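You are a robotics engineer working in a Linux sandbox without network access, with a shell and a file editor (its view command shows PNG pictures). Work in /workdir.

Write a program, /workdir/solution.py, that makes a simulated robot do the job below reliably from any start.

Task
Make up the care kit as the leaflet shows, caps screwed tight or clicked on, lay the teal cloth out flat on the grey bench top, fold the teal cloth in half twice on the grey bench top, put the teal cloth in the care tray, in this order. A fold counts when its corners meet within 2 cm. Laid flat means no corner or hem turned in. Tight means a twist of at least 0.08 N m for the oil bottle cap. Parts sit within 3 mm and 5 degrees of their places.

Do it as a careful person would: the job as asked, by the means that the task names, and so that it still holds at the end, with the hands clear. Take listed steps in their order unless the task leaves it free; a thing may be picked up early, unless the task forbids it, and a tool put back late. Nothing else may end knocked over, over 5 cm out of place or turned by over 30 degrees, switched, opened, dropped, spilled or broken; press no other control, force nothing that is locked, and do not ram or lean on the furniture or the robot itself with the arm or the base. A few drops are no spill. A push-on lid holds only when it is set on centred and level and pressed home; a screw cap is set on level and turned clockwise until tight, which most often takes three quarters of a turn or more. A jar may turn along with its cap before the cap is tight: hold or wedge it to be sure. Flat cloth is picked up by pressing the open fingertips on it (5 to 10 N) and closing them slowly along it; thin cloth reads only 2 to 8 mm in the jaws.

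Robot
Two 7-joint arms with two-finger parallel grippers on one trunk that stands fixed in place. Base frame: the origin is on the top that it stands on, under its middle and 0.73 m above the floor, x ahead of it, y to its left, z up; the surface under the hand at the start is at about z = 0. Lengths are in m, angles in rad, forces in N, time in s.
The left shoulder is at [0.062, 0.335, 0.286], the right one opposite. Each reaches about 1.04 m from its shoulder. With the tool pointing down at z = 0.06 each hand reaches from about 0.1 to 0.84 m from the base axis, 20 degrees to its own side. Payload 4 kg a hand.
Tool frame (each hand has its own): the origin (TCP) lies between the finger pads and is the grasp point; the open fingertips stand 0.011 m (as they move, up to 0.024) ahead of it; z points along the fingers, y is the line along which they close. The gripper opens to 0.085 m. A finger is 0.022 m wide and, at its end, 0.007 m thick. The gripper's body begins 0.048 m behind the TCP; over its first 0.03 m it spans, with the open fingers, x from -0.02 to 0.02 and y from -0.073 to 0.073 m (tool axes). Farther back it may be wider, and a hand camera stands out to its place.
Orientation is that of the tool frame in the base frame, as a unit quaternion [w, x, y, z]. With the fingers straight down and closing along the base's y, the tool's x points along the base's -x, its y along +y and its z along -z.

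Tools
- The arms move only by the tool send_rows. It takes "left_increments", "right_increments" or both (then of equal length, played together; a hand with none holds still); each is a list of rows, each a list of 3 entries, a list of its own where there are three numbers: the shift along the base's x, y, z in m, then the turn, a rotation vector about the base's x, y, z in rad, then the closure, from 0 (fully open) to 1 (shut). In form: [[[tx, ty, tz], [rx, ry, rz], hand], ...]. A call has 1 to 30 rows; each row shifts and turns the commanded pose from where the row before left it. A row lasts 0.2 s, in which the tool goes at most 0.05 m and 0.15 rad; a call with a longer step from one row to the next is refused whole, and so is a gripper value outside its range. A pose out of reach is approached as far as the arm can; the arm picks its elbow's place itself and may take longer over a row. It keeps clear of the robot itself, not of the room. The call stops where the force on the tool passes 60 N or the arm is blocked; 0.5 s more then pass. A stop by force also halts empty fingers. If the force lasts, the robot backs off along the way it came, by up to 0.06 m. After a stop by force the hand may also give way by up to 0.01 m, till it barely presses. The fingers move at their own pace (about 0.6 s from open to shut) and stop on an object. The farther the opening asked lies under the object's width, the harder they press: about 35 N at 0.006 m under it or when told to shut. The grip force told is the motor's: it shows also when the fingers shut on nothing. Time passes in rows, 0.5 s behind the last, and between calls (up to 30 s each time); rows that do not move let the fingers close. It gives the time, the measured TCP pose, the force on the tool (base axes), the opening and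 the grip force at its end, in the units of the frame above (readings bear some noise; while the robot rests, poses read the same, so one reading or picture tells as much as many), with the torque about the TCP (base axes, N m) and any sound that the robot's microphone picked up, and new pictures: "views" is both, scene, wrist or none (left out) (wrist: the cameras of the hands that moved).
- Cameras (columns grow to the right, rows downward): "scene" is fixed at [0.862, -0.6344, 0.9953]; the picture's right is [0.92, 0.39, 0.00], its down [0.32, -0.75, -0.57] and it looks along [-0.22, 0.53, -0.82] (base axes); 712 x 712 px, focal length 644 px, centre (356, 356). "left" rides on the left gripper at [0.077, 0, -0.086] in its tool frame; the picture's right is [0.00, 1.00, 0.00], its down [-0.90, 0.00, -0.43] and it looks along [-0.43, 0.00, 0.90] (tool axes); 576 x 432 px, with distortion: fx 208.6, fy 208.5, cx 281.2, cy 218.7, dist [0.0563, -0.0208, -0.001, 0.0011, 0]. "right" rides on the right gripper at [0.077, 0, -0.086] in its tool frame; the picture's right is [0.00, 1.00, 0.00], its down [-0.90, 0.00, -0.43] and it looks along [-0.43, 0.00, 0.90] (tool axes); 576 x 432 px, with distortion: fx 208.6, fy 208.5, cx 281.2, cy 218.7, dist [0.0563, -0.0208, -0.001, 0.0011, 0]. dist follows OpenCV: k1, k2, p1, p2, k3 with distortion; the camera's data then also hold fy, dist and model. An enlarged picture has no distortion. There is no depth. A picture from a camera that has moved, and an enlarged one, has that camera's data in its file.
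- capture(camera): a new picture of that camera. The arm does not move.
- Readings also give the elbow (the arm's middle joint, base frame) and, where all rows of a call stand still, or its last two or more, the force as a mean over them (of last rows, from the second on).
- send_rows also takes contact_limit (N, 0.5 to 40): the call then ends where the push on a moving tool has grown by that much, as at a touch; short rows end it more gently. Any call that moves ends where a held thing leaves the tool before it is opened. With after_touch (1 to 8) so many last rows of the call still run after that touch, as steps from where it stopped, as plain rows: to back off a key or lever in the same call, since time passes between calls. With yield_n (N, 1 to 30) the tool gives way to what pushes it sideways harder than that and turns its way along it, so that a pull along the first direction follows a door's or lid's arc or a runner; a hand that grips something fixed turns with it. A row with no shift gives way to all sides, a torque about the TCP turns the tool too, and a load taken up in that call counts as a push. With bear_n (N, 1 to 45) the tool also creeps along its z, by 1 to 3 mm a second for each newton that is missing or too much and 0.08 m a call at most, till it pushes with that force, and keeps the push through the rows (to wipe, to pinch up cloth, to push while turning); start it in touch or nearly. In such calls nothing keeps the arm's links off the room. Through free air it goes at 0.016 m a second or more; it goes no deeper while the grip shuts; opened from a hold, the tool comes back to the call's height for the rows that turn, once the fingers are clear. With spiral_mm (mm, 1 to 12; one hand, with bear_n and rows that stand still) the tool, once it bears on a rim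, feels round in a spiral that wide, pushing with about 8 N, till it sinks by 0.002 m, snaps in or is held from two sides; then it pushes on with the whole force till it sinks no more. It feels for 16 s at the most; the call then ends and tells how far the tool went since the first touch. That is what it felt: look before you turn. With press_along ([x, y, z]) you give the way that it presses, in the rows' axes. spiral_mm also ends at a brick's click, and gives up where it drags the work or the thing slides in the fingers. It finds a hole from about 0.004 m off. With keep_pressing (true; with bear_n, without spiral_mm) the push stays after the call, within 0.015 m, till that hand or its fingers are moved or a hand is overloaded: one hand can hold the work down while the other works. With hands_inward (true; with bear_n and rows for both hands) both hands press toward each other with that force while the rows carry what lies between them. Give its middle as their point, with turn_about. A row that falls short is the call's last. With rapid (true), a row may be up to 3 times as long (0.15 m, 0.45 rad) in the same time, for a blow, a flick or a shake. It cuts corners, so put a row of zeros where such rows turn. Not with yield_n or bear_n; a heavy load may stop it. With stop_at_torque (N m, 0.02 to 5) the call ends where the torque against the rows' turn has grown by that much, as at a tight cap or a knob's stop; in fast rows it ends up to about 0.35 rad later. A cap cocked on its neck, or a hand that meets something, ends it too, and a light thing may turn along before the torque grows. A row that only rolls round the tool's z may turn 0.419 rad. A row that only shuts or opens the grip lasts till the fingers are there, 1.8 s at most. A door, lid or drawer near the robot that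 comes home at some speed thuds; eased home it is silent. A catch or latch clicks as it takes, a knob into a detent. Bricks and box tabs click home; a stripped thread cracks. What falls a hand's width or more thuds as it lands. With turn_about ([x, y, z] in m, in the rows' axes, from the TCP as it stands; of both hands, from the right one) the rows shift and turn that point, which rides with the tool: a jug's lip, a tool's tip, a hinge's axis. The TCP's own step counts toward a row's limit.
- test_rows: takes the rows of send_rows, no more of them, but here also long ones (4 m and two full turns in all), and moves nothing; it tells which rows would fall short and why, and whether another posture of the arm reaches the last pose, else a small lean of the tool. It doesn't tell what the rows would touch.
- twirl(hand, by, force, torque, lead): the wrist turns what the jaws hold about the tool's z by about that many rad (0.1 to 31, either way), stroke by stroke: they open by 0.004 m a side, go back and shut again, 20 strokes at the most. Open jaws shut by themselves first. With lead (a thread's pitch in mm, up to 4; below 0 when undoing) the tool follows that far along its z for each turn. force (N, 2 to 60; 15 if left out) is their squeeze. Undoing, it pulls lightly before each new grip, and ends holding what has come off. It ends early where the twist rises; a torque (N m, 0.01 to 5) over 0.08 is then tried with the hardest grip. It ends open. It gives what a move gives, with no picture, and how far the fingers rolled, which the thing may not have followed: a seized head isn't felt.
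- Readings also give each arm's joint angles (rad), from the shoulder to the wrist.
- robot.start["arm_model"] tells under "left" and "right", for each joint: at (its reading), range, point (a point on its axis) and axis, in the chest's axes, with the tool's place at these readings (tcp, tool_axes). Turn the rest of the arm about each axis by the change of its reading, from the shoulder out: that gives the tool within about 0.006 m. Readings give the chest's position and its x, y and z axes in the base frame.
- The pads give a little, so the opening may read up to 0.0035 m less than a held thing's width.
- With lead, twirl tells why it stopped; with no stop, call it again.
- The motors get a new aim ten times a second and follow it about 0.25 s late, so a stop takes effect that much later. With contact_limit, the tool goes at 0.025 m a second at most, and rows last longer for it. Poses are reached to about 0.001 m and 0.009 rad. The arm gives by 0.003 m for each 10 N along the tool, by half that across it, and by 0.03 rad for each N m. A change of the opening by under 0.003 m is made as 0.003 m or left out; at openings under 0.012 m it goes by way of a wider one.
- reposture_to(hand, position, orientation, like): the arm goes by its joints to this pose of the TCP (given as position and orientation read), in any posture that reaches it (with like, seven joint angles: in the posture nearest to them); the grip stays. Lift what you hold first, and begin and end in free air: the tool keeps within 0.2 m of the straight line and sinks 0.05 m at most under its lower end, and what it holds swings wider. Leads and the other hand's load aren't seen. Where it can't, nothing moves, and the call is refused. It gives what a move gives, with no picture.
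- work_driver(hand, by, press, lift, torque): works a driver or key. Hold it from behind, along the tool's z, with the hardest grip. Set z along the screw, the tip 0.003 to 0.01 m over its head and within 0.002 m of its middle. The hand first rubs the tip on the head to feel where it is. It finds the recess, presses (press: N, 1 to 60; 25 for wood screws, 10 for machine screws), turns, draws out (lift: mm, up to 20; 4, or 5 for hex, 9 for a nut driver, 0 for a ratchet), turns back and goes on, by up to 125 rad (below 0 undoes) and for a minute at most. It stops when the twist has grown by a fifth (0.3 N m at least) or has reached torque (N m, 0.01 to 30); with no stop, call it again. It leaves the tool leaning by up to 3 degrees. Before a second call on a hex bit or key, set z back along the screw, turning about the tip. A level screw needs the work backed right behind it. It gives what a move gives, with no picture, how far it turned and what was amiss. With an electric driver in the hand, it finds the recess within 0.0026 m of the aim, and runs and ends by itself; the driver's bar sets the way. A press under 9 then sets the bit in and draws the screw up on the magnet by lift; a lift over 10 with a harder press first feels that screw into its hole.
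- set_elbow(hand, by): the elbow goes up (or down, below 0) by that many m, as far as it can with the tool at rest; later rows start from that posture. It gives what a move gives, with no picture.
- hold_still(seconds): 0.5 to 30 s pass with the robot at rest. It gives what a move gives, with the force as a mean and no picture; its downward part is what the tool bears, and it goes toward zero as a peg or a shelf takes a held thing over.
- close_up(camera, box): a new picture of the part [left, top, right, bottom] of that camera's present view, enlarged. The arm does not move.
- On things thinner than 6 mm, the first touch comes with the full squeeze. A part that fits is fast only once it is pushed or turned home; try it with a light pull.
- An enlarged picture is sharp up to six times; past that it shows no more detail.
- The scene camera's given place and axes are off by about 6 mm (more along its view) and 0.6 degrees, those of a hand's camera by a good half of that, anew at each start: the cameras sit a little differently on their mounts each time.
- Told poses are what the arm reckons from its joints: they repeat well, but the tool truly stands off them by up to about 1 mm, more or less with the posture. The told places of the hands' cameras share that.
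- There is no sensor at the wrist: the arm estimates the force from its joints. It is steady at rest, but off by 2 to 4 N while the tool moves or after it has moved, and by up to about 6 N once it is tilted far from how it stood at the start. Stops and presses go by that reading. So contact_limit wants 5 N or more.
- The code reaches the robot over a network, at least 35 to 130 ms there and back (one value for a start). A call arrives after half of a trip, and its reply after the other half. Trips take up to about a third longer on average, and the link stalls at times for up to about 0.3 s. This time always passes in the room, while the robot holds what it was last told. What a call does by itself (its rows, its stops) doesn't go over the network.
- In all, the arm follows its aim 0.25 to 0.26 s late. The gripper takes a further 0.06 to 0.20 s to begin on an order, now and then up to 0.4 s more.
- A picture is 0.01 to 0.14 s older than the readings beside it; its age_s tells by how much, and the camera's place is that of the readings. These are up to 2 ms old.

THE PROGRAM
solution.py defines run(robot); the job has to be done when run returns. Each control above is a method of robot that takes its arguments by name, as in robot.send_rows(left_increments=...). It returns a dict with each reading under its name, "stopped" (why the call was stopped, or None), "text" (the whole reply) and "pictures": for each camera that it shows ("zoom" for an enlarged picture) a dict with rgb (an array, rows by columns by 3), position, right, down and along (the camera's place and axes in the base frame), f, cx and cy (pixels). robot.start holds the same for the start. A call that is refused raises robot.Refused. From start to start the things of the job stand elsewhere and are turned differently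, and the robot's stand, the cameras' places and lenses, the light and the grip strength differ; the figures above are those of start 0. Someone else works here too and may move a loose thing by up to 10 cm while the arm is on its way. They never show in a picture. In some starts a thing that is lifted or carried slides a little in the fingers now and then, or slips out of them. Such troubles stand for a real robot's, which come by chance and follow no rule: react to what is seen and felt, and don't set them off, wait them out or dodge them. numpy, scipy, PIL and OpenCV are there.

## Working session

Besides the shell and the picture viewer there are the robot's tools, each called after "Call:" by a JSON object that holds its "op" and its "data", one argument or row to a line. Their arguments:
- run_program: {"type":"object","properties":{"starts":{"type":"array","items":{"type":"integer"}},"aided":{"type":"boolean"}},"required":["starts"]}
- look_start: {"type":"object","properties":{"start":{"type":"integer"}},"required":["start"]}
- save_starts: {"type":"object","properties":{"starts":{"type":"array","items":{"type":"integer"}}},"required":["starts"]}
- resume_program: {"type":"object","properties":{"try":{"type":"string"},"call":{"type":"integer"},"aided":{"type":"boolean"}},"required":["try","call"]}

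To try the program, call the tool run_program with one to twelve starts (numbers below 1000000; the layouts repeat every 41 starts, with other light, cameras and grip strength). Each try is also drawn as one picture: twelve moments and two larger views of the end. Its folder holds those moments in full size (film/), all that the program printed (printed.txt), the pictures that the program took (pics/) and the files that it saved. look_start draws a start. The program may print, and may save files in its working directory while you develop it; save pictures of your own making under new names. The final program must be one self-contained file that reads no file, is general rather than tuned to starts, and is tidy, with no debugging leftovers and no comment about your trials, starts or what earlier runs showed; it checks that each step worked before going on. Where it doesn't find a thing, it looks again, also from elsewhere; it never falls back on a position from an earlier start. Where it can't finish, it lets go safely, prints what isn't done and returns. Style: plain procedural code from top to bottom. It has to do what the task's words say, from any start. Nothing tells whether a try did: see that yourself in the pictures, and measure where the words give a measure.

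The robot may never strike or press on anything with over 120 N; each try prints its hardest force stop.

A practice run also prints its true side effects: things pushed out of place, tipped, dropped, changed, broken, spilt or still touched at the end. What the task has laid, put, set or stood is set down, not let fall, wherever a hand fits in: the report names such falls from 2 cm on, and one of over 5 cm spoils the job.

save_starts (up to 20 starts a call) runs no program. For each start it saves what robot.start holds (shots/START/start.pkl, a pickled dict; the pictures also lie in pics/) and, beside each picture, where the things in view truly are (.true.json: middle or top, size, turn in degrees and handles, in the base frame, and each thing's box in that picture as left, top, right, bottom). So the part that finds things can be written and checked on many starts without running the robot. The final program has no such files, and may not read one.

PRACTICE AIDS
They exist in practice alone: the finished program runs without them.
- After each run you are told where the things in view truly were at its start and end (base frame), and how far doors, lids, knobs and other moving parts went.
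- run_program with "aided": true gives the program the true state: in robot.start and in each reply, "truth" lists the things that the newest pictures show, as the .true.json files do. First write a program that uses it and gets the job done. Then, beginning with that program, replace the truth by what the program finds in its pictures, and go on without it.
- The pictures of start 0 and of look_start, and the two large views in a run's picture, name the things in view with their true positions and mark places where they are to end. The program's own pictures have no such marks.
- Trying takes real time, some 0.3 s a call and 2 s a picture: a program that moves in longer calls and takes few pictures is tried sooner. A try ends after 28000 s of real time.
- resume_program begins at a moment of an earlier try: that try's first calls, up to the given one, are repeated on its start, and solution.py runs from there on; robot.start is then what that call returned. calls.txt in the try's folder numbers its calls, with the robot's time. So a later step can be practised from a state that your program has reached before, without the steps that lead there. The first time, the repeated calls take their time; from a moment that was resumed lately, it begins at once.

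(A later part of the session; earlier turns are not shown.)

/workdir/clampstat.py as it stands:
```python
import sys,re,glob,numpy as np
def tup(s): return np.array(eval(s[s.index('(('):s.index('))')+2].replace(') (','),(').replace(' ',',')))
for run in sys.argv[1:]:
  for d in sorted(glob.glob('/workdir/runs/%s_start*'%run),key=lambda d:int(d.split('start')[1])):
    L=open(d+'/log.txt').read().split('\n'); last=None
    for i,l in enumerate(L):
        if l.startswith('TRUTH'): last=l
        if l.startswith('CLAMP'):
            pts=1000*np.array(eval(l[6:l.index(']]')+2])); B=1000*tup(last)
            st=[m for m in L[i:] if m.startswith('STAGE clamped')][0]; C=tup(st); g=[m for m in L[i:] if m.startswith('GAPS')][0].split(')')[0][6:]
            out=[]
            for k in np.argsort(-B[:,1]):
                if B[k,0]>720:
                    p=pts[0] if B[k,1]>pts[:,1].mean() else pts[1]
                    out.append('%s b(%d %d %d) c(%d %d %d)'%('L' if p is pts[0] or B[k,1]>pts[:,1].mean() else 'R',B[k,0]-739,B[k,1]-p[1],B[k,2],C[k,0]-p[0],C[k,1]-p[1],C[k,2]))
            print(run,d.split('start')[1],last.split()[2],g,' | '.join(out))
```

```bash
cd /workdir && python3 foldline.py 036 2>&1 | cut -c1-220 | head -80; python3 clampstat.py 036 2>&1 | cut -c1-220 | head -80
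```

```text
/workdir/foldline.py:25: RuntimeWarning: invalid value encountered in cast
  v=load(d,int(m.split()[2])); off=.739-edge_x(v,ys[1]); row.append((m.split()[1],np.round(1000*(far_x(v,ys)+off-np.linspace(*near[:,0],3))).astype(int).tolist()))
/workdir/foldline.py:17: RuntimeWarning: invalid value encountered in divide
  c=vec(.739,y,0); im,_=plan_view(v,c,.04,0); p=im.astype(float).mean(1); s=p[:,0]/p[:,2]; k=np.argmax(np.diff(s)>0.6*np.diff(s).max()); return .739-.04+(k+1)*.001
/workdir/foldline.py:28: RuntimeWarning: invalid value encountered in cast
  v=load(d,last+1); row.append(('end',np.round(1000*(far_x(v,ys)-np.linspace(*near[:,0],3))).astype(int).tolist()))
4 fold1 hang [137, 162, 157] laid [135, 150, 147] end [145, 147, 139] top-bot [[9, 1, 1], [4, -7, -3]] drag [-4, -8]
4 fold2 hang [82, 104, -9223372036854775808] laid [94, 99, 103] end [136, 138, 137] top-bot [12, -3, 4] drag [-11, -12]
6 fold1 hang [147, 163, -9223372036854775808] laid [185, 193, 193] end [139, 142, 140] top-bot [[18, 1, 3], [5, 11, 5]] drag [-9, -2]
6 fold2 hang [156, 148, 122] laid [178, 179, 180] end [133, 130, 129] top-bot [-4, 5, 3] drag [-12, -10]
7 fold1 hang [152, 150, 140] laid [186, 185, 188] end [138, 139, 143] top-bot [[11, -8, 10], [-1, 6, 1]] drag [-7, 1]
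7 fold2 hang [158, 143, 154] laid [181, 184, 181] end [140, 141, 139] top-bot [-1, 2, 6] drag [-10, -4]
9 fold1 hang [153, 162, 161] laid [128, 141, 148] end [136, 140, 144] top-bot [[-2, 3, 2], [2, 2, 0]] drag [-4, -5]
9 fold2 hang [167, 159, 148] laid [144, 145, 138] end [144, 145, 143] top-bot [-2, 3, 2] drag [-1, -1]
11 fold1 hang [132, 160, 157] laid [67, 124, 135] end [137, 143, 142] top-bot [[17, -7, 2], [19, -3, 0]] drag [-13, -6]
11 fold2 hang [132, 153, 96] laid [171, 171, 133] end [151, 143, 135] top-bot [-24, -26, -8] drag [-61, -6, -6]
12 fold1 hang [157, 164, -9223372036854775808] laid [172, 176, 109] end [141, 145, 139] top-bot [[9, 6, -3], [2, 5, 1]] drag [-7, -5]
12 fold2 hang [142, 135, -9223372036854775808] laid [162, 153, 138] end [135, 124, 108] top-bot [8, -4, 4] drag [-26, -24]
13 fold1 hang [140, 159, -1] laid [186, 189, 174] end [141, 140, 134] top-bot [[20, -1, 3], [8, 3, 4]] drag [-10, -4]
13 fold2 hang [157, 18, 153] laid [200, 197, 194] end [148, 146, 144] top-bot [9, -2, 1] drag [-1, -4]
19 fold1 hang [164, 157, 152] laid [165, 172, 155] end [138, 140, 141] top-bot [[21, 9, 0], [10, 8, 9]] drag [-14, 0]
19 fold2 hang [167, 134, -9223372036854775808] laid [176, 170, -9223372036854775808] end [149, 144, 137] top-bot [13, -8, 2] drag [-8, -3]
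25 fold1 hang [148, 162, 158] laid [-9223372036854775808, 200, 200] end [137, 139, 138] top-bot [[16, 4, -5], [9, 2, 2]] drag [-16, -4]
25 fold2 hang [156, 145, -9223372036854775808] laid [203, 198, 196] end [148, 141, 131] top-bot [1, 4, 0] drag [-10, -12]
29 fold1 hang [158, 162, 149] laid [141, 142, 136] end [142, 143, 139] top-bot [[6, 2, -1], [5, -2, 1]] drag [-10, -2]
29 fold2 hang [144, 160, -9223372036854775808] laid [107, 108, 13] end [141, 134, -9223372036854775808] top-bot [6, 0, -1] drag [-23, -21]
036 4 slid1 0.0017 0.0017 L b(12 18 0) c(-7 12 19) | R b(15 -18 -3) c(-4 -14 15)
036 4 slid2 0.0107 0.002 R b(16 -11 9) c(-1 -13 16) | R b(10 -16 13) c(-8 -18 17)
036 4 slid4 0.0032 0.0029 R b(30 9 -2) c(18 3 13) | R b(25 -14 -4) c(8 -12 25) | R b(21 -15 -3) c(3 -10 21) | R b(28 -16 -6) c(9 -8 20)
036 6 slid1 0.0012 0.0016 L b(14 18 -7) c(-1 8 16) | R b(16 -21 -15) c(3 -18 23)
036 6 slid2 0.0019 0.0019 R b(20 -12 -1) c(1 -9 16) | R b(25 -20 -11) c(6 -12 19)
036 6 slid4 0.0029 0.0029 R b(27 -12 -13) c(10 -7 12) | R b(7 -18 2) c(-12 -17 16) | R b(10 -20 3) c(-10 -17 16) | R b(19 -20 7) c(0 -20 22)
036 7 slid1 0.0015 0.0015 L b(14 13 -8) c(-3 1 5) | R b(18 -20 -6) c(-1 -14 18)
036 7 slid2 0.0019 0.0019 R b(24 -15 -7) c(6 -10 21) | R b(18 -16 -1) c(0 -12 22)
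036 7 slid4 0.0028 0.0031 R b(22 -11 6) c(3 -7 22) | R b(24 -12 -4) c(5 -4 19) | R b(23 -13 7) c(3 -9 25) | R b(21 -14 6) c(2 -9 22)
036 9 slid1 0.0016 0.0016 L b(17 19 7) c(1 12 26) | R b(18 -17 1) c(-2 -13 15)
036 9 slid2 0.0099 0.0019 R b(18 -17 7) c(-2 -13 22) | R b(21 -19 8) c(2 -12 22)
036 9 slid4 0.0099 0.0032 R b(29 -8 -12) c(17 -6 22) | R b(21 -14 -12) c(7 -6 17) | R b(26 -16 -10) c(9 -10 22) | R b(18 -20 -2) c(0 -14 25)
036 11 slid1 0.0017 0.0011 L b(15 17 3) c(1 9 18) | R b(18 -19 5) c(-15 -22 20)
036 11 slid2 0.002 0.0017 R b(23 3 -4) c(16 12 -10) | R b(21 -16 -5) c(3 -11 16)
036 11 slid4 0.0017 0.002 R b(6 -9 2) c(-12 -11 15) | R b(19 -10 -4) c(3 -11 20) | R b(26 -18 -16) c(10 -13 23)
036 12 slid1 0.0015 0.0015 L b(17 14 3) c(-3 10 18) | R b(18 -21 -9) c(1 -12 20)
036 12 slid2 0.002 0.002 R b(19 -19 -10) c(2 -12 25) | R b(23 -20 -13) c(6 -8 22)
036 12 slid4 0.0092 0.0029 R b(28 -13 -6) c(11 -5 17) | R b(27 -16 -3) c(11 -13 27) | R b(29 -18 -5) c(11 -11 25) | R b(19 -19 -5) c(0 -12 22)
036 13 slid1 0.0012 0.0016 L b(13 17 -1) c(-4 8 15) | R b(17 -20 -6) c(-2 -16 19)
036 13 slid2 0.0019 0.0019 R b(19 -5 5) c(1 -8 12) | R b(22 -14 0) c(2 -11 15)
036 13 slid4 0.0024 0.0024 R b(22 -6 2) c(8 -6 18) | R b(8 -13 2) c(-8 -11 18) | R b(18 -18 -12) c(3 -11 21) | R b(1 -18 4) c(-16 -16 20)
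036 19 slid1 0.0016 0.0016 L b(13 16 6) c(-5 13 20) | R b(16 -20 0) c(-5 -16 18)
036 19 slid2 0.0019 0.0019 R b(18 -9 5) c(0 -8 14) | R b(20 -18 -15) c(6 -11 19)
036 19 slid4 0.0115 0.0026 R b(16 1 -3) c(1 -1 6) | R b(30 1 -2) c(14 0 9) | R b(26 -8 -6) c(8 -4 9) | R b(2 -21 1) c(-12 -17 15)
036 25 slid1 0.0015 0.0015 L b(15 18 -2) c(-1 11 21) | R b(18 -19 -4) c(-2 -15 18)
036 25 slid2 0.002 0.002 R b(19 -8 2) c(1 -6 15) | R b(21 -17 0) c(0 -11 18)
036 25 slid4 0.0 0.002 R b(18 -12 2) c(0 -14 17) | R b(23 -13 2) c(4 -10 13) | R b(2 -17 2) c(-14 -19 15) | R b(3 -18 1) c(-13 -18 14)
036 25 slid4 0.002 0.0024 R b(27 -11 -2) c(11 -7 24) | R b(26 -12 -2) c(7 -6 21) | R b(8 -16 1) c(-10 -12 22) | R b(7 -18 1) c(-12 -13 22)
036 29 slid1 0.0019 0.0016 L b(15 17 0) c(1 6 20) | R b(18 -19 -4) c(-1 -14 19)
036 29 slid2 0.0019 0.0016 R b(21 -9 2) c(1 -9 14) | R b(20 -15 2) c(0 -11 15)
036 29 slid4 0.0056 0.0032 R b(26 -6 -1) c(10 -4 16) | R b(22 -16 3) c(3 -12 21) | R b(13 -17 3) c(-6 -12 20) | R b(14 -20 2) c(-6 -14 21)
```

```bash
cd /workdir && cat foldline.py; cat clampstat.py; cat src/z_dev.py; cat exp/f4.py exp/f5.py; cat fl.sh
```

```text
import sys,re,pickle,glob,numpy as np,cv2
from PIL import Image
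exec(open('/workdir/solution.py').read())
run=sys.argv[1]
def load(d,k):
    v=pickle.load(open(d+'/v%03d.pkl'%k,'rb')); v['rgb']=np.array(Image.open(d+'/v%03d.png'%k).convert('RGB')); return v
def teal(v):
    im=v['rgb'].astype(np.float32)+1
    return ((im[...,1]/im[...,0]>1.45)&(im[...,2]/im[...,0]>1.3)&(im[...,1]>35)).astype(np.float32)
def far_x(v,ys,z=.004):
    c=vec(.6,np.mean(ys),0); m,_=plan_view(v,c,.2,z,image=teal(v)); m=cv2.morphologyEx((m>.5).astype(np.uint8),cv2.MORPH_OPEN,np.ones((3,3),np.uint8))
    out=[]
    for y in ys:
        col=m[:,int((y-c[1]+.2)*1000)]; k=np.flatnonzero(col); out.append((k.max()+1)*.001-.2+c[0] if len(k) else np.nan)
    return np.array(out)
def edge_x(v,y):
    c=vec(.739,y,0); im,_=plan_view(v,c,.04,0); p=im.astype(float).mean(1); s=p[:,0]/p[:,2]; k=np.argmax(np.diff(s)>0.6*np.diff(s).max()); return .739-.04+(k+1)*.001
for d in sorted(glob.glob('/workdir/runs/%s_start*'%run),key=lambda d:int(d.split('start')[1])):
    L=open(d+'/log.txt').read().split('\n')
    for i,l in enumerate(L):
        if l.startswith('NEAR'):
            near=np.array(eval(l[5:l.index(']]')+2])); ys=np.linspace(near[0,1]-.025,near[1,1]+.015,3); row=[]
            for m in L[i:]:
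                if m.startswith('STAGE'):
                    v=load(d,int(m.split()[2])); off=.739-edge_x(v,ys[1]); row.append((m.split()[1],np.round(1000*(far_x(v,ys)+off-np.linspace(*near[:,0],3))).astype(int).tolist()))
                    last=int(m.split()[2])
                if m.startswith('TRUTH'):
                    v=load(d,last+1); row.append(('end',np.round(1000*(far_x(v,ys)-np.linspace(*near[:,0],3))).astype(int).tolist()))
                    C=np.array(eval(m[m.index('(('):].replace(') (','),(').replace(' ',','))); tag=m.split()[2]
                    break
            # which corners were moved
            st=[m for m in L[i:] if m.startswith('STAGE hang')][0]; H=np.array(eval(st[st.index('(('):st.index('))')+2].replace(') (','),(').replace(' ',',')))
            top=np.flatnonzero(H[:,2]>45); bot=np.flatnonzero(H[:,2]<=45)
            if tag=='fold1' and len(top)==2:
                top=top[np.argsort(-H[top,1])]; bot=bot[np.argsort(-H[bot,1])]; e=np.round(1000*(C[top]-C[bot])).astype(int).tolist(); drag=np.round(1000*C[bot,0]-H[bot,0]).astype(int).tolist()
            else: e=np.round(1000*(C[top].mean(0)-C[bot].mean(0))).astype(int).tolist(); drag=np.round(1000*C[bot,0]-H[bot,0]).astype(int).tolist()
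            print(d.split('start')[1],tag,*['%s %s'%r for r in row],'top-bot',e,'drag',drag)
import sys,re,glob,numpy as np
def tup(s): return np.array(eval(s[s.index('(('):s.index('))')+2].replace(') (','),(').replace(' ',',')))
for run in sys.argv[1:]:
  for d in sorted(glob.glob('/workdir/runs/%s_start*'%run),key=lambda d:int(d.split('start')[1])):
    L=open(d+'/log.txt').read().split('\n'); last=None
    for i,l in enumerate(L):
        if l.startswith('TRUTH'): last=l
        if l.startswith('CLAMP'):
            pts=1000*np.array(eval(l[6:l.index(']]')+2])); B=1000*tup(last)
            st=[m for m in L[i:] if m.startswith('STAGE clamped')][0]; C=tup(st); g=[m for m in L[i:] if m.startswith('GAPS')][0].split(')')[0][6:]
            out=[]
            for k in np.argsort(-B[:,1]):
                if B[k,0]>720:
                    p=pts[0] if B[k,1]>pts[:,1].mean() else pts[1]
                    out.append('%s b(%d %d %d) c(%d %d %d)'%('L' if p is pts[0] or B[k,1]>pts[:,1].mean() else 'R',B[k,0]-739,B[k,1]-p[1],B[k,2],C[k,0]-p[0],C[k,1]-p[1],C[k,2]))
            print(run,d.split('start')[1],last.split()[2],g,' | '.join(out))

# ---- development helpers
import time, pickle, os
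from PIL import Image
T0=time.time(); CNT=[0]; TRUTH={}
def fmt(x):
    if isinstance(x,np.ndarray): return str(np.round(x,4).tolist())
    if isinstance(x,(float,np.floating)): return str(round(float(x),4))
    if isinstance(x,(list,tuple)): return '('+' '.join(fmt(y) for y in x)+')'
    if isinstance(x,dict): return '{'+' '.join(str(k)+':'+fmt(y) for k,y in x.items())+'}'
    return str(x)
def log(*a):
    with open('log.txt','a') as f: f.write(' '.join(fmt(x) for x in a)+'\n')
def keep_truth(reply):
    for t in reply.get('truth') or []:
        TRUTH[t['name']+(' top' if 'top' in t and t['name']=='care tray' else '')]=t
def trace(kind,*a):
    if kind=='move':
        reply,poses=a; off={h:miss(h)>0.014 for h in poses}
        keep_truth(reply); S['clock']=reply['clock']
        extra=reply['text'].split('chest axes')[1].split('\n',1)[1:]
        log('  mv t=%.1f w=%d'%(reply['clock'],time.time()-T0),*[(h[0],len(poses[h]),S[h]['p'],'e',np.round(1000*(S[h]['p']-S[h]['aim']),1),'gap',S[h]['gap'],S[h]['squeeze'],'F',S[h]['force'],'q7',S[h]['q'][6],'el',round(S[h]['elbow'][2],3),'OFF' if off[h] else '') for h in poses],*[e[:400].replace('\n',' ') for e in extra if not e.startswith('stops so far') or reply['stopped']])
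    elif kind=='snap':
        reply,v=a
        keep_truth(reply)
        CNT[0]+=1; v['id']=CNT[0]
        ok,buf=cv2.imencode('.png',v['rgb'][...,::-1]); open('v%03d.png'%CNT[0],'wb').write(buf.tobytes())
        pickle.dump(dict({k:x for k,x in v.items() if k!='rgb'},truth=dict(TRUTH)),open('v%03d.pkl'%CNT[0],'wb'))
        log('  snap',CNT[0],v['camera'])
    elif kind=='test':
        if 'every row' not in a[0]: log('  test',a[0][:330].replace('\n',' '))
    elif kind=='found':
        n=a[0]; t=TRUTH.get(TN[n])
        if n not in S['things']: log('NOTFOUND',*a)
        else:
            c,R=S['things'][n]
            log('found',n,a[1],middle_of(n,c,R),'tilt %.1f yaw %.0f'%(np.degrees(np.arccos(min(1,R[2,2]))),np.degrees(bearing(R[:,0]))),*(('err',np.round(1000*(middle_of(n,c,R)-t['centre']),1),t['tilt'],t['yaw']) if t else ()))
    elif kind=='survey':
        log('SURVEY t=%d'%(time.time()-T0),[(n,np.round(np.array(off_seat(n))*(1000,1000,57),1)) for n in S['placed'][-1:] if n in S['things']])
    elif kind=='stage':
        snap('scene',a[1],a[2]); C=np.array(TRUTH['teal cloth']['own_corners']) if 'teal cloth' in TRUTH else None
        if C is not None: log('STAGE',a[0],CNT[0],np.round(1000*C).astype(int).tolist(),np.round(1000*np.sort([norm(C[i]-C[j]) for i in range(4) for j in range(i)])).astype(int).tolist())
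    elif kind=='img':
        Image.fromarray(a[1]).save('d%03d_%s.png'%(CNT[0],a[0]))
    else: log(kind,*a)
IDS={(0.4754, 0.432, 0.3127): 0, (0.3919, 0.5143, 0.3505): 1, (0.4647, 0.5045, 0.2773): 2, (0.3949, 0.3744, 0.3131): 3, (0.4372, 0.4503, 0.3449): 4, (0.4168, 0.3496, 0.292): 5, (0.4627, 0.4927, 0.2627): 6, (0.4794, 0.5658, 0.2987): 7, (0.442, 0.4768, 0.2466): 8, (0.4069, 0.477, 0.3294): 9, (0.4994, 0.4907, 0.326): 10, (0.4241, 0.5352, 0.335): 11, (0.4317, 0.4536, 0.2793): 12, (0.516, 0.4579, 0.2992): 13, (0.4185, 0.4665, 0.3023): 14, (0.4406, 0.4909, 0.2819): 15, (0.4945, 0.5117, 0.2654): 16, (0.4664, 0.5258, 0.2838): 17, (0.2601, 0.7613, 0.2477): 18, (0.4245, 0.4613, 0.2662): 19, (0.4976, 0.4952, 0.251): 20, (0.4447, 0.4432, 0.2562): 21, (0.3929, 0.427, 0.3225): 22, (0.4583, 0.5027, 0.334): 23, (0.4159, 0.4688, 0.2643): 24, (0.4575, 0.5974, 0.2679): 25, (0.4112, 0.4731, 0.278): 26, (0.3949, 0.4362, 0.3239): 27, (0.4059, 0.4524, 0.288): 28, (0.3978, 0.3708, 0.3398): 29}
def start_id(): return IDS.get(tuple(S["robot"].start["left_position"]),-1)

def dev_begin(robot):
    if 'left_position' not in robot.start or 'right_position' not in robot.start: robot.start.update(robot.hold_still(seconds=0.5))
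    begin(robot); keep_truth(robot.start); S['sid']=start_id()
    if not all(c in (robot.start.get('pictures') or {}) for c in ('left','right','scene')):
        pics={}
        for c in ('left','right','scene'):
            r=note(robot.capture(camera=c)); pics[c]=r['pictures'][c]; keep_truth(r)
        S['first']=dict(note(robot.hold_still(seconds=0.5)),pictures=pics)
    for h in HANDS:
        if S[h]['gap']<0.012: S[h]['grip']=1.0
class Enough(Exception): pass
def show(P,marks=(),text=''):
    v=S['dbg']; centre=at(P.mean(0),0); centre=free_middle() if centre[1]<0.15 else centre; half=0.24
    img,_=plan_view(v,centre,half,0.003); img=np.clip(img*(130/max(np.median(img[img>0]),1)),0,255).astype(np.uint8)
    def px(k): q=((vec(*k[:2])-centre[:2]+half)*1000).astype(int); return int(q[1]),int(q[0])
    t=TRUTH.get('teal cloth'); text='%d %s A%.2f'%(S['sid'],text,spread(P))
    for q in P[::6]: cv2.circle(img,px(q),1,(255,255,255),-1)
    if t:
        for i,k in enumerate(t['own_corners']):
            cv2.circle(img,px(k),4,(255,0,0),2); cv2.putText(img,'%d'%i,(px(k)[0]+5,px(k)[1]),0,0.8,(255,255,0),2)
        C=np.array(t['own_corners']); d=np.sort([norm(C[i]-C[j]) for i in range(4) for j in range(i)])
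        log('TRUTH',text,t['lies_open'],t['top_z'],'pairs',np.round(1000*d),t['own_corners']); text+=' o%.2f'%(t['lies_open'])
    for m in marks: cv2.circle(img,px(m),9,(255,255,255),3)
    img=np.ascontiguousarray(img[20:460]); cv2.putText(img,text,(3,435),0,0.9,(255,255,255),2)
    S['shown']=S.get('shown',0)+1
    trace('img','%02d_plan'%S['shown'],img)
    if (S.get('clock',0)>S.get('until',1e9) or time.time()-T0>S.get('wall',1e9)) and text.split()[1] in ('ends','hem','scr','one'): raise Enough()
def drawn(v,name,c,R):
    img=v['rgb'].copy(); P,n=edges_of(name)(c,R,v)
    for u in project(v,c+P@R.T):
        if in_picture(v,u): img[int(round(u[1])),int(round(u[0]))]=(0,255,0)
    return img
TN={OIL:'worktop oil bottle',SOAP:'wood soap bottle',TIN:'beeswax tin',OIL_CAP:'oil bottle cap',SOAP_CAP:'soap bottle cap',LID:'beeswax tin lid'}

def run_no():
    import re
    m=re.findall(r'(\d\d\d)_',os.getcwd()); return int(m[-1]) if m else -1
def seen(P,text,r=0.2):
    show(P,[],text); snap('left',P.mean(0),r,0.0); return P
def chain(P):
    P=seen(fold(P,EX,1),'fold1'); lies_folded(P,CLOTH,CLOTH/2)
    if not 0.44<spread(P)<0.6: return
    P=seen(fold(P,-EY,2),'fold2',0.12); lies_folded(P,CLOTH/2,CLOTH/2)
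    if not 0.2<spread(P)<0.32: return
    if stow(P):
        P=seen(look_at_cloth(S['tray'][0]-0.035*S['tray'][1][:,1],0.01),'end',0.12); lies_folded(P,CLOTH/2,CLOTH/2)
def run(robot):
    dev_begin(robot); S['wall']=1400; S['trailing']=EY
    sid=S['sid']
    log('T',T)
    try:
        ready_arms(); calibrate_left()
        S['things']={n:seat_of(n) for n in NAMES}
        while True:
            P=open_cloth(); show(P,[],'flat')
            chain(P)
    except Enough: pass
    except Failed as e:
        log('FAILED',e); print('FAILED',e)
awk '/TRUTH.* flat /{p=1} /TRUTH.* (ends|hem|scr|one) /{if(p)print substr($0,1,30); p=0} p' runs/$1_start$2/log.txt | grep -E "${3:-^(TRUTH|STAGE|GAPS|CLAMP|EDGE|ELBOW|FOLD|WAYS)|OFF|test|stopped}" | cut -c1-${4:-250}
```

```bash
cd /workdir && for s in 4 6 7 9 11 12 13 19 25 29; do grep -E "^TRUTH.* (flat|fold1|fold2|end) |^FOLDED|^NEAR" runs/036_start$s/log.txt | cut -c1-330; echo; done
```

```text
TRUTH 4 flat A0.96 0.94 0.015 pairs [277.0, 278.0, 285.0, 293.0, 392.0, 408.0] ((0.353 0.069 0.004) (0.367 -0.208 0.015) (0.652 -0.209 0.007) (0.63 0.083 0.002))
NEAR [[0.4632, 0.0571, 0.0], [0.4752, -0.238, 0.0]] [[-0.001, -0.0074, 0.0], [0.0092, -0.0156, 0.0]]
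TRUTH 4 fold1 A0.50 0.5 0.014 pairs [9.0, 9.0, 281.0, 282.0, 289.0, 289.0] ((0.46 0.06 0.002) (0.471 -0.221 0.013) (0.475 -0.228 0.01) (0.469 0.061 0.003))
FOLDED 0.496 [-0.0032, -0.0007, 0.0006, 0.0031] 0.0059 [0.0066, 0.0015, 0.0051, 0.0038]
NEAR [[0.47, 0.0408, 0.0], [0.4779, -0.1014, 0.0]] [[0.0123, 0.0, 0.0], [0.0127, -0.0004, 0.0]]
TRUTH 4 fold2 A0.26 0.26 0.021 pairs [5.0, 5.0, 7.0, 21.0, 24.0, 25.0] ((0.467 -0.103 0.002) (0.49 -0.105 0.008) (0.47 -0.1 0.004) (0.468 -0.096 0.002))
FOLDED 0.2552 [-0.0017, 0.0017, 0.0035, 0.0039] 0.0065 [0.0019, 0.002, 0.0077, 0.0022]
TRUTH 4 end A0.23 0.24 0.035 pairs [2.0, 3.0, 3.0, 82.0, 84.0, 85.0] ((0.648 0.197 0.011) (0.59 0.257 0.014) (0.65 0.197 0.013) (0.647 0.198 0.012))
FOLDED 0.2336 [-0.0233, -0.0025, 0.0011, 0.0106] 0.0071 [0.0017, 0.0082, 0.0011, 0.011]

TRUTH 6 flat A0.98 0.98 0.006 pairs [289.0, 290.0, 292.0, 294.0, 409.0, 415.0] ((0.677 -0.19 0.001) (0.682 0.102 0.001) (0.393 0.113 0.002) (0.387 -0.181 0.001))
NEAR [[0.4711, 0.0552, 0.0], [0.4713, -0.2304, 0.0]] [[0.0019, -0.0013, 0.0], [0.0006, 0.0046, 0.0]]
TRUTH 6 fold1 A0.50 0.5 0.016 pairs [13.0, 18.0, 280.0, 281.0, 291.0, 292.0] ((0.473 -0.227 0.006) (0.479 0.054 0.005) (0.461 0.053 0.002) (0.468 -0.238 0.001))
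FOLDED 0.4998 [-0.0005, 0.0005, -0.003, 0.0024] 0.0036 [0.0025, 0.0013, 0.002, 0.0033]
NEAR [[0.4761, 0.0437, 0.0], [0.4863, -0.1005, 0.0]] [[0.016, 0.0071, 0.0], [0.0159, 0.0091, 0.0]]
TRUTH 6 fold2 A0.25 0.26 0.026 pairs [4.0, 9.0, 11.0, 15.0, 22.0, 23.0] ((0.471 -0.074 0.003) (0.474 -0.072 0.002) (0.477 -0.095 0.002) (0.472 -0.082 0.007))
FOLDED 0.251 [-0.0082, -0.0011, 0.0026, 0.0076] 0.0047 [0.0006, 0.0015, 0.0058, 0.0011]
TRUTH 6 end A0.26 0.27 0.026 pairs [3.0, 18.0, 20.0, 21.0, 31.0, 34.0] ((0.642 0.178 0.019) (0.645 0.179 0.018) (0.674 0.173 0.01) (0.66 0.173 0.026))
FOLDED 0.2608 [-0.0023, 0.002, 0.0075, 0.0078] 0.0046 [0.0062, 0.0028, 0.006, 0.0026]

TRUTH 7 flat A0.98 0.97 0.01 pairs [286.0, 287.0, 288.0, 291.0, 407.0, 408.0] ((0.707 0.106 0.001) (0.723 -0.182 0.001) (0.432 -0.195 0.001) (0.421 0.091 0.01))
NEAR [[0.4643, 0.055, 0.0], [0.4795, -0.2266, 0.0]] [[-0.0009, -0.0085, 0.0], [0.0136, -0.0016, 0.0]]
TRUTH 7 fold1 A0.49 0.5 0.021 pairs [6.0, 17.0, 272.0, 278.0, 280.0, 286.0] ((0.472 0.048 0.021) (0.478 -0.223 0.002) (0.479 -0.229 0.001) (0.461 0.056 0.011))
FOLDED 0.4944 [-0.0011, -0.0007, -0.0037, 0.0022] 0.0052 [0.0012, 0.0073, 0.0039, 0.0006]
NEAR [[0.4682, 0.0457, 0.0], [0.4772, -0.1027, 0.0]] [[0.0045, 0.0024, 0.0], [0.0041, -0.0032, 0.0]]
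TRUTH 7 fold2 A0.25 0.25 0.029 pairs [2.0, 6.0, 6.0, 9.0, 9.0, 12.0] ((0.478 -0.09 0.015) (0.479 -0.092 0.016) (0.474 -0.09 0.019) (0.477 -0.095 0.008))
FOLDED 0.248 [-0.0059, -0.002, -0.0006, 0.0076] 0.0033 [0.0044, 0.0005, 0.0047, 0.0036]
TRUTH 7 end A0.23 0.23 0.034 pairs [3.0, 4.0, 5.0, 9.0, 10.0, 10.0] ((0.628 0.214 0.019) (0.631 0.222 0.014) (0.634 0.22 0.015) (0.634 0.219 0.012))
FOLDED 0.2279 [-0.0175, -0.0041, -0.0015, 0.0007] 0.0076 [0.0035, 0.0101, 0.0065, 0.0041]

TRUTH 9 flat A0.98 0.97 0.01 pairs [288.0, 290.0, 291.0, 295.0, 405.0, 418.0] ((0.414 -0.171 0.01) (0.709 -0.163 0.002) (0.709 0.125 0.007) (0.418 0.119 0.001))
NEAR [[0.4683, 0.0456, 0.0], [0.4598, -0.2557, 0.0]] [[0.0019, 0.0004, 0.0], [-0.0004, -0.006, 0.0]]
TRUTH 9 fold1 A0.49 0.5 0.019 pairs [3.0, 4.0, 287.0, 289.0, 290.0, 292.0] ((0.461 -0.245 0.011) (0.463 -0.243 0.011) (0.463 0.047 0.003) (0.465 0.044 0.001))
FOLDED 0.4939 [-0.006, -0.0004, 0.003, 0.0031] 0.0029 [0.0007, 0.0015, 0.0013, 0.0038]
NEAR [[0.4522, 0.0343, 0.0], [0.4662, -0.1043, 0.0]] [[0.0002, -0.0029, 0.0], [0.0023, -0.0001, 0.0]]
TRUTH 9 fold2 A0.25 0.26 0.022 pairs [3.0, 4.0, 5.0, 10.0, 12.0, 14.0] ((0.471 -0.106 0.002) (0.462 -0.096 0.004) (0.468 -0.106 0.001) (0.469 -0.102 0.001))
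FOLDED 0.2536 [-0.0002, 0.0003, 0.001, 0.0041] 0.0031 [0.0022, 0.0034, 0.0045, 0.0032]
TRUTH 9 end A0.24 0.25 0.035 pairs [9.0, 11.0, 14.0, 17.0, 20.0, 29.0] ((0.678 0.228 0.007) (0.662 0.208 0.021) (0.67 0.211 0.014) (0.668 0.219 0.01))
FOLDED 0.2406 [-0.0113, -0.005, -0.0015, 0.0084] 0.0066 [0.0066, 0.0023, 0.005, 0.0067]

TRUTH 11 flat A0.97 0.98 0.01 pairs [286.0, 289.0, 292.0, 292.0, 402.0, 417.0] ((0.683 -0.186 0.007) (0.681 0.103 0.005) (0.389 0.11 0.002) (0.397 -0.182 0.003))
NEAR [[0.4626, 0.0621, 0.0], [0.4711, -0.2249, 0.0]] [[0.0006, -0.0046, 0.0], [0.0041, -0.0037, 0.0]]
TRUTH 11 fold1 A0.52 0.52 0.016 pairs [18.0, 19.0, 283.0, 287.0, 290.0, 295.0] ((0.485 -0.227 0.003) (0.467 0.059 0.003) (0.45 0.066 0.001) (0.466 -0.224 0.003))
FOLDED 0.5171 [0.0025, 0.0039, 0.0009, 0.0078] 0.0049 [0.0023, 0.0021, 0.0058, 0.0055]
NEAR [[0.4632, 0.0312, 0.0], [0.4797, -0.1152, 0.0]] [[0.011, 0.0041, 0.0], [0.0095, 0.0054, 0.0]]
TRUTH 11 fold2 A0.27 0.28 0.032 pairs [12.0, 15.0, 26.0, 102.0, 112.0, 125.0] ((0.552 -0.017 0.031) (0.483 -0.086 0.003) (0.475 -0.111 0.002) (0.479 -0.097 0.004))
FOLDED 0.2749 [-0.0063, -0.0006, 0.0149, 0.0224] 0.0042 [0.0056, 0.0049, 0.0024, 0.0005]
TRUTH 11 end A0.30 0.3 0.043 pairs [13.0, 13.0, 23.0, 127.0, 140.0, 147.0] ((0.498 0.242 0.019) (0.625 0.234 0.017) (0.644 0.222 0.014) (0.638 0.233 0.015))
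FOLDED 0.2968 [-0.0132, 0.0056, 0.0114, 0.0541] 0.022 [0.0056, 0.0069, 0.012, 0.0067]

TRUTH 12 flat A0.97 0.97 0.009 pairs [286.0, 289.0, 290.0, 295.0, 409.0, 411.0] ((0.383 0.073 0.005) (0.397 -0.213 0.002) (0.687 -0.204 0.001) (0.671 0.091 0.006))
NEAR [[0.4635, 0.0328, 0.0], [0.4668, -0.2544, 0.0]] [[0.0002, -0.0025, 0.0], [-0.0012, -0.0025, 0.0]]
TRUTH 12 fold1 A0.49 0.51 0.014 pairs [5.0, 11.0, 284.0, 289.0, 290.0, 295.0] ((0.459 0.034 0.004) (0.464 -0.255 0.001) (0.466 -0.25 0.002) (0.468 0.04 0.001))
FOLDED 0.4872 [-0.0036, -0.0034, -0.0017, 0.001] 0.0061 [0.0068, 0.0037, 0.0007, 0.0033]
NEAR [[0.4655, 0.0293, 0.0], [0.4766, -0.1143, 0.0]] [[0.0038, 0.0024, 0.0], [0.0015, 0.0013, 0.0]]
TRUTH 12 fold2 A0.24 0.25 0.023 pairs [6.0, 9.0, 10.0, 10.0, 12.0, 19.0] ((0.454 -0.086 0.002) (0.458 -0.081 0.003) (0.462 -0.088 0.007) (0.45 -0.075 0.001))
FOLDED 0.2418 [-0.0066, -0.0066, 0.0, 0.0033] 0.0084 [0.0053, 0.0069, 0.0032, 0.0012]
TRUTH 12 end A0.24 0.24 0.033 pairs [8.0, 9.0, 9.0, 9.0, 11.0, 16.0] ((0.557 0.162 0.007) (0.565 0.164 0.01) (0.561 0.157 0.013) (0.552 0.156 0.007))
FOLDED 0.2403 [-0.0114, -0.0013, 0.0007, 0.0029] 0.0047 [0.0028, 0.0041, 0.0028, 0.0066]

TRUTH 13 flat A0.98 0.97 0.008 pairs [288.0, 291.0, 291.0, 293.0, 404.0, 418.0] ((0.684 -0.261 0.001) (0.393 -0.254 0.003) (0.391 0.037 0.001) (0.679 0.032 0.002))
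NEAR [[0.463, 0.022, 0.0], [0.471, -0.2664, 0.0]] [[0.002, -0.0005, 0.0], [0.0039, -0.0005, 0.0]]
TRUTH 13 fold1 A0.51 0.5 0.023 pairs [9.0, 20.0, 286.0, 288.0, 289.0, 290.0] ((0.474 -0.265 0.008) (0.466 -0.268 0.004) (0.452 0.022 0.001) (0.472 0.021 0.004))
FOLDED 0.5053 [-0.0026, 0.0041, -0.0015, 0.0061] 0.0062 [0.0032, 0.0021, 0.0022, 0.0084]
NEAR [[0.4603, 0.0067, 0.0], [0.4758, -0.1408, 0.0]] [[0.0065, 0.0005, 0.0], [0.0088, 0.0023, 0.0]]
TRUTH 13 fold2 A0.27 0.27 0.022 pairs [9.0, 12.0, 14.0, 17.0, 22.0, 23.0] ((0.479 -0.129 0.003) (0.485 -0.141 0.005) (0.474 -0.145 0.001) (0.473 -0.122 0.005))
FOLDED 0.265 [-0.0027, 0.0016, 0.0077, 0.0112] 0.0027 [0.0025, 0.0006, 0.0039, 0.0011]
TRUTH 13 end A0.26 0.26 0.027 pairs [4.0, 19.0, 25.0, 26.0, 28.0, 31.0] ((0.601 0.119 0.023) (0.624 0.131 0.018) (0.621 0.114 0.009) (0.597 0.117 0.023))
FOLDED 0.2552 [-0.0006, 0.0003, 0.0009, 0.0063] 0.0055 [0.0034, 0.002, 0.0069, 0.0019]

TRUTH 19 flat A0.98 0.96 0.009 pairs [288.0, 290.0, 291.0, 292.0, 410.0, 412.0] ((0.681 0.077 0.005) (0.672 -0.211 0.001) (0.382 -0.206 0.001) (0.389 0.085 0.001))
NEAR [[0.4679, 0.0497, 0.0], [0.4812, -0.2341, 0.0]] [[0.0067, -0.0064, 0.0], [0.0151, -0.0011, 0.0]]
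TRUTH 19 fold1 A0.50 0.51 0.018 pairs [16.0, 23.0, 281.0, 288.0, 289.0, 296.0] ((0.473 0.058 0.001) (0.488 -0.23 0.01) (0.478 -0.238 0.001) (0.452 0.049 0.001))
FOLDED 0.5044 [-0.0042, 0.0025, 0.0009, 0.0055] 0.0052 [0.0009, 0.0063, 0.0016, 0.0018]
NEAR [[0.4654, 0.0424, 0.0], [0.4792, -0.1051, 0.0]] [[0.0073, 0.0019, 0.0], [0.0045, 0.0044, 0.0]]
TRUTH 19 fold2 A0.26 0.26 0.027 pairs [6.0, 11.0, 13.0, 27.0, 29.0, 32.0] ((0.462 -0.081 0.001) (0.484 -0.097 0.002) (0.48 -0.107 0.005) (0.475 -0.107 0.002))
FOLDED 0.2607 [-0.0033, 0.0045, 0.0051, 0.0078] 0.0083 [0.0013, 0.0104, 0.0028, 0.0025]
TRUTH 19 end A0.24 0.24 0.05 pairs [15.0, 18.0, 21.0, 24.0, 39.0, 45.0] ((0.655 0.195 0.012) (0.671 0.209 0.024) (0.68 0.219 0.04) (0.668 0.201 0.008))
FOLDED 0.2444 [-0.0175, 0.0, 0.0051, 0.0118] 0.0095 [0.0011, 0.0026, 0.0114, 0.005]

TRUTH 25 flat A0.99 0.99 0.009 pairs [287.0, 290.0, 294.0, 295.0, 409.0, 416.0] ((0.386 0.108 0.007) (0.395 -0.182 0.003) (0.682 -0.184 0.001) (0.681 0.11 0.001))
NEAR [[0.4598, 0.056, 0.0], [0.4752, -0.2332, 0.0]] [[-0.0007, -0.0062, 0.0], [0.0076, -0.0049, 0.0]]
TRUTH 25 fold1 A0.50 0.51 0.015 pairs [9.0, 17.0, 289.0, 290.0, 292.0, 293.0] ((0.446 0.058 0.007) (0.471 -0.231 0.003) (0.48 -0.229 0.005) (0.462 0.062 0.002))
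FOLDED 0.5035 [-0.0022, 0.001, -0.0017, 0.0059] 0.004 [0.0032, 0.0007, 0.0012, 0.0026]
NEAR [[0.4601, 0.033, 0.0], [0.4792, -0.1154, 0.0]] [[0.0115, 0.0007, 0.0], [0.0106, 0.0001, 0.0]]
TRUTH 25 fold2 A0.25 0.26 0.027 pairs [2.0, 6.0, 14.0, 16.0, 20.0, 21.0] ((0.472 -0.101 0.006) (0.473 -0.095 0.005) (0.469 -0.08 0.003) (0.468 -0.082 0.002))
FOLDED 0.2512 [-0.0045, -0.0021, -0.0001, 0.0071] 0.0037 [0.0011, 0.0013, 0.001, 0.0008]
TRUTH 25 end A0.26 0.27 0.032 pairs [2.0, 19.0, 21.0, 22.0, 35.0, 37.0] ((0.672 0.267 0.016) (0.68 0.284 0.016) (0.652 0.264 0.012) (0.651 0.262 0.011))
FOLDED 0.2611 [-0.0022, -0.0001, 0.0002, 0.0185] 0.0074 [0.002, 0.001, 0.0044, 0.0091]

TRUTH 29 flat A0.98 0.97 0.011 pairs [286.0, 286.0, 288.0, 293.0, 407.0, 409.0] ((0.415 -0.22 0.005) (0.701 -0.228 0.003) (0.708 0.065 0.001) (0.42 0.066 0.011))
NEAR [[0.4655, 0.0146, 0.0], [0.4713, -0.277, 0.0]] [[-0.0008, -0.0053, 0.0], [0.0026, -0.0044, 0.0]]
TRUTH 29 fold1 A0.50 0.51 0.014 pairs [5.0, 6.0, 288.0, 290.0, 290.0, 292.0] ((0.471 -0.272 0.004) (0.476 -0.274 0.005) (0.467 0.018 0.005) (0.461 0.016 0.006))
FOLDED 0.4988 [-0.002, 0.0, 0.001, 0.0034] 0.0046 [0.005, 0.0022, 0.0066, 0.0027]
NEAR [[0.4657, 0.0061, 0.0], [0.477, -0.1385, 0.0]] [[0.0084, 0.0029, 0.0], [0.0091, -0.0001, 0.0]]
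TRUTH 29 fold2 A0.26 0.26 0.025 pairs [3.0, 8.0, 8.0, 9.0, 12.0, 13.0] ((0.466 -0.108 0.004) (0.459 -0.098 0.004) (0.456 -0.099 0.004) (0.458 -0.107 0.006))
FOLDED 0.2564 [-0.0016, 0.001, 0.0029, 0.0053] 0.0038 [0.0012, 0.0054, 0.0029, 0.002]
TRUTH 29 end A0.24 0.24 0.045 pairs [7.0, 9.0, 16.0, 18.0, 22.0, 25.0] ((0.64 0.176 0.008) (0.627 0.155 0.011) (0.634 0.155 0.009) (0.642 0.159 0.012))
FOLDED 0.2407 [-0.0147, -0.0015, 0.0037, 0.0048] 0.005 [0.0062, 0.0062, 0.0061, 0.0023]
```

```bash
cd /workdir; cat mm.py; cat sheet.py
```

```text
import sys,glob,numpy as np,cv2
from PIL import Image
# mm.py RUN size start:a-b start:a,b ...   one row per arg
run=sys.argv[1]; size=int(sys.argv[2]); rows=[]
for arg in sys.argv[3:]:
    s,ids=arg.split(':'); d='/workdir/runs/%s_start%s'%(run,s); ks=[]
    for i in ids.split(','):
        if '-' in i: a,b=map(int,i.split('-')); ks+=list(range(a,b+1))
        else: ks.append(int(i))
    ims=[]
    for k in ks:
        try: im=np.array(Image.open(d+'/v%03d.png'%k).convert('RGB'))
        except Exception: continue
        im=np.clip(im*(120/max(np.median(im),1)),0,255).astype(np.uint8)
        f=size/max(im.shape[:2]); im=cv2.resize(im,None,fx=f,fy=f,interpolation=cv2.INTER_AREA)
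        c=np.zeros((size,size,3),np.uint8); c[:im.shape[0],:im.shape[1]]=im[:size,:size]; cv2.putText(c,'%s:%d'%(s,k),(3,16),0,0.55,(255,255,0),2); ims.append(c)
    rows.append(ims)
n=max(map(len,rows))
Image.fromarray(np.vstack([np.hstack(r+[np.zeros_like(r[0])]*(n-len(r))) for r in rows])).save('/workdir/tmp/m.png')
import glob,sys,numpy as np,cv2
from PIL import Image
# sheet.py RUN size n start:a-b ...
run,size,n=sys.argv[1],int(sys.argv[2]),int(sys.argv[3]); rows=[]
for arg in sys.argv[4:]:
    s,r=arg.split(':'); a,b=map(int,r.split('-'))
    fs=sorted(glob.glob('/workdir/runs/%s_start%s/d*_plan.png'%(run,s)))[a:b]
    ims=[cv2.resize(np.array(Image.open(f)),(size,size*440//480),interpolation=cv2.INTER_AREA) for f in fs]
    while len(ims)%n: ims.append(np.zeros_like(ims[0]))
    rows+=[np.hstack(ims[i:i+n]) for i in range(0,len(ims),n)]
Image.fromarray(np.vstack(rows)).save('/workdir/tmp/m.png')
```

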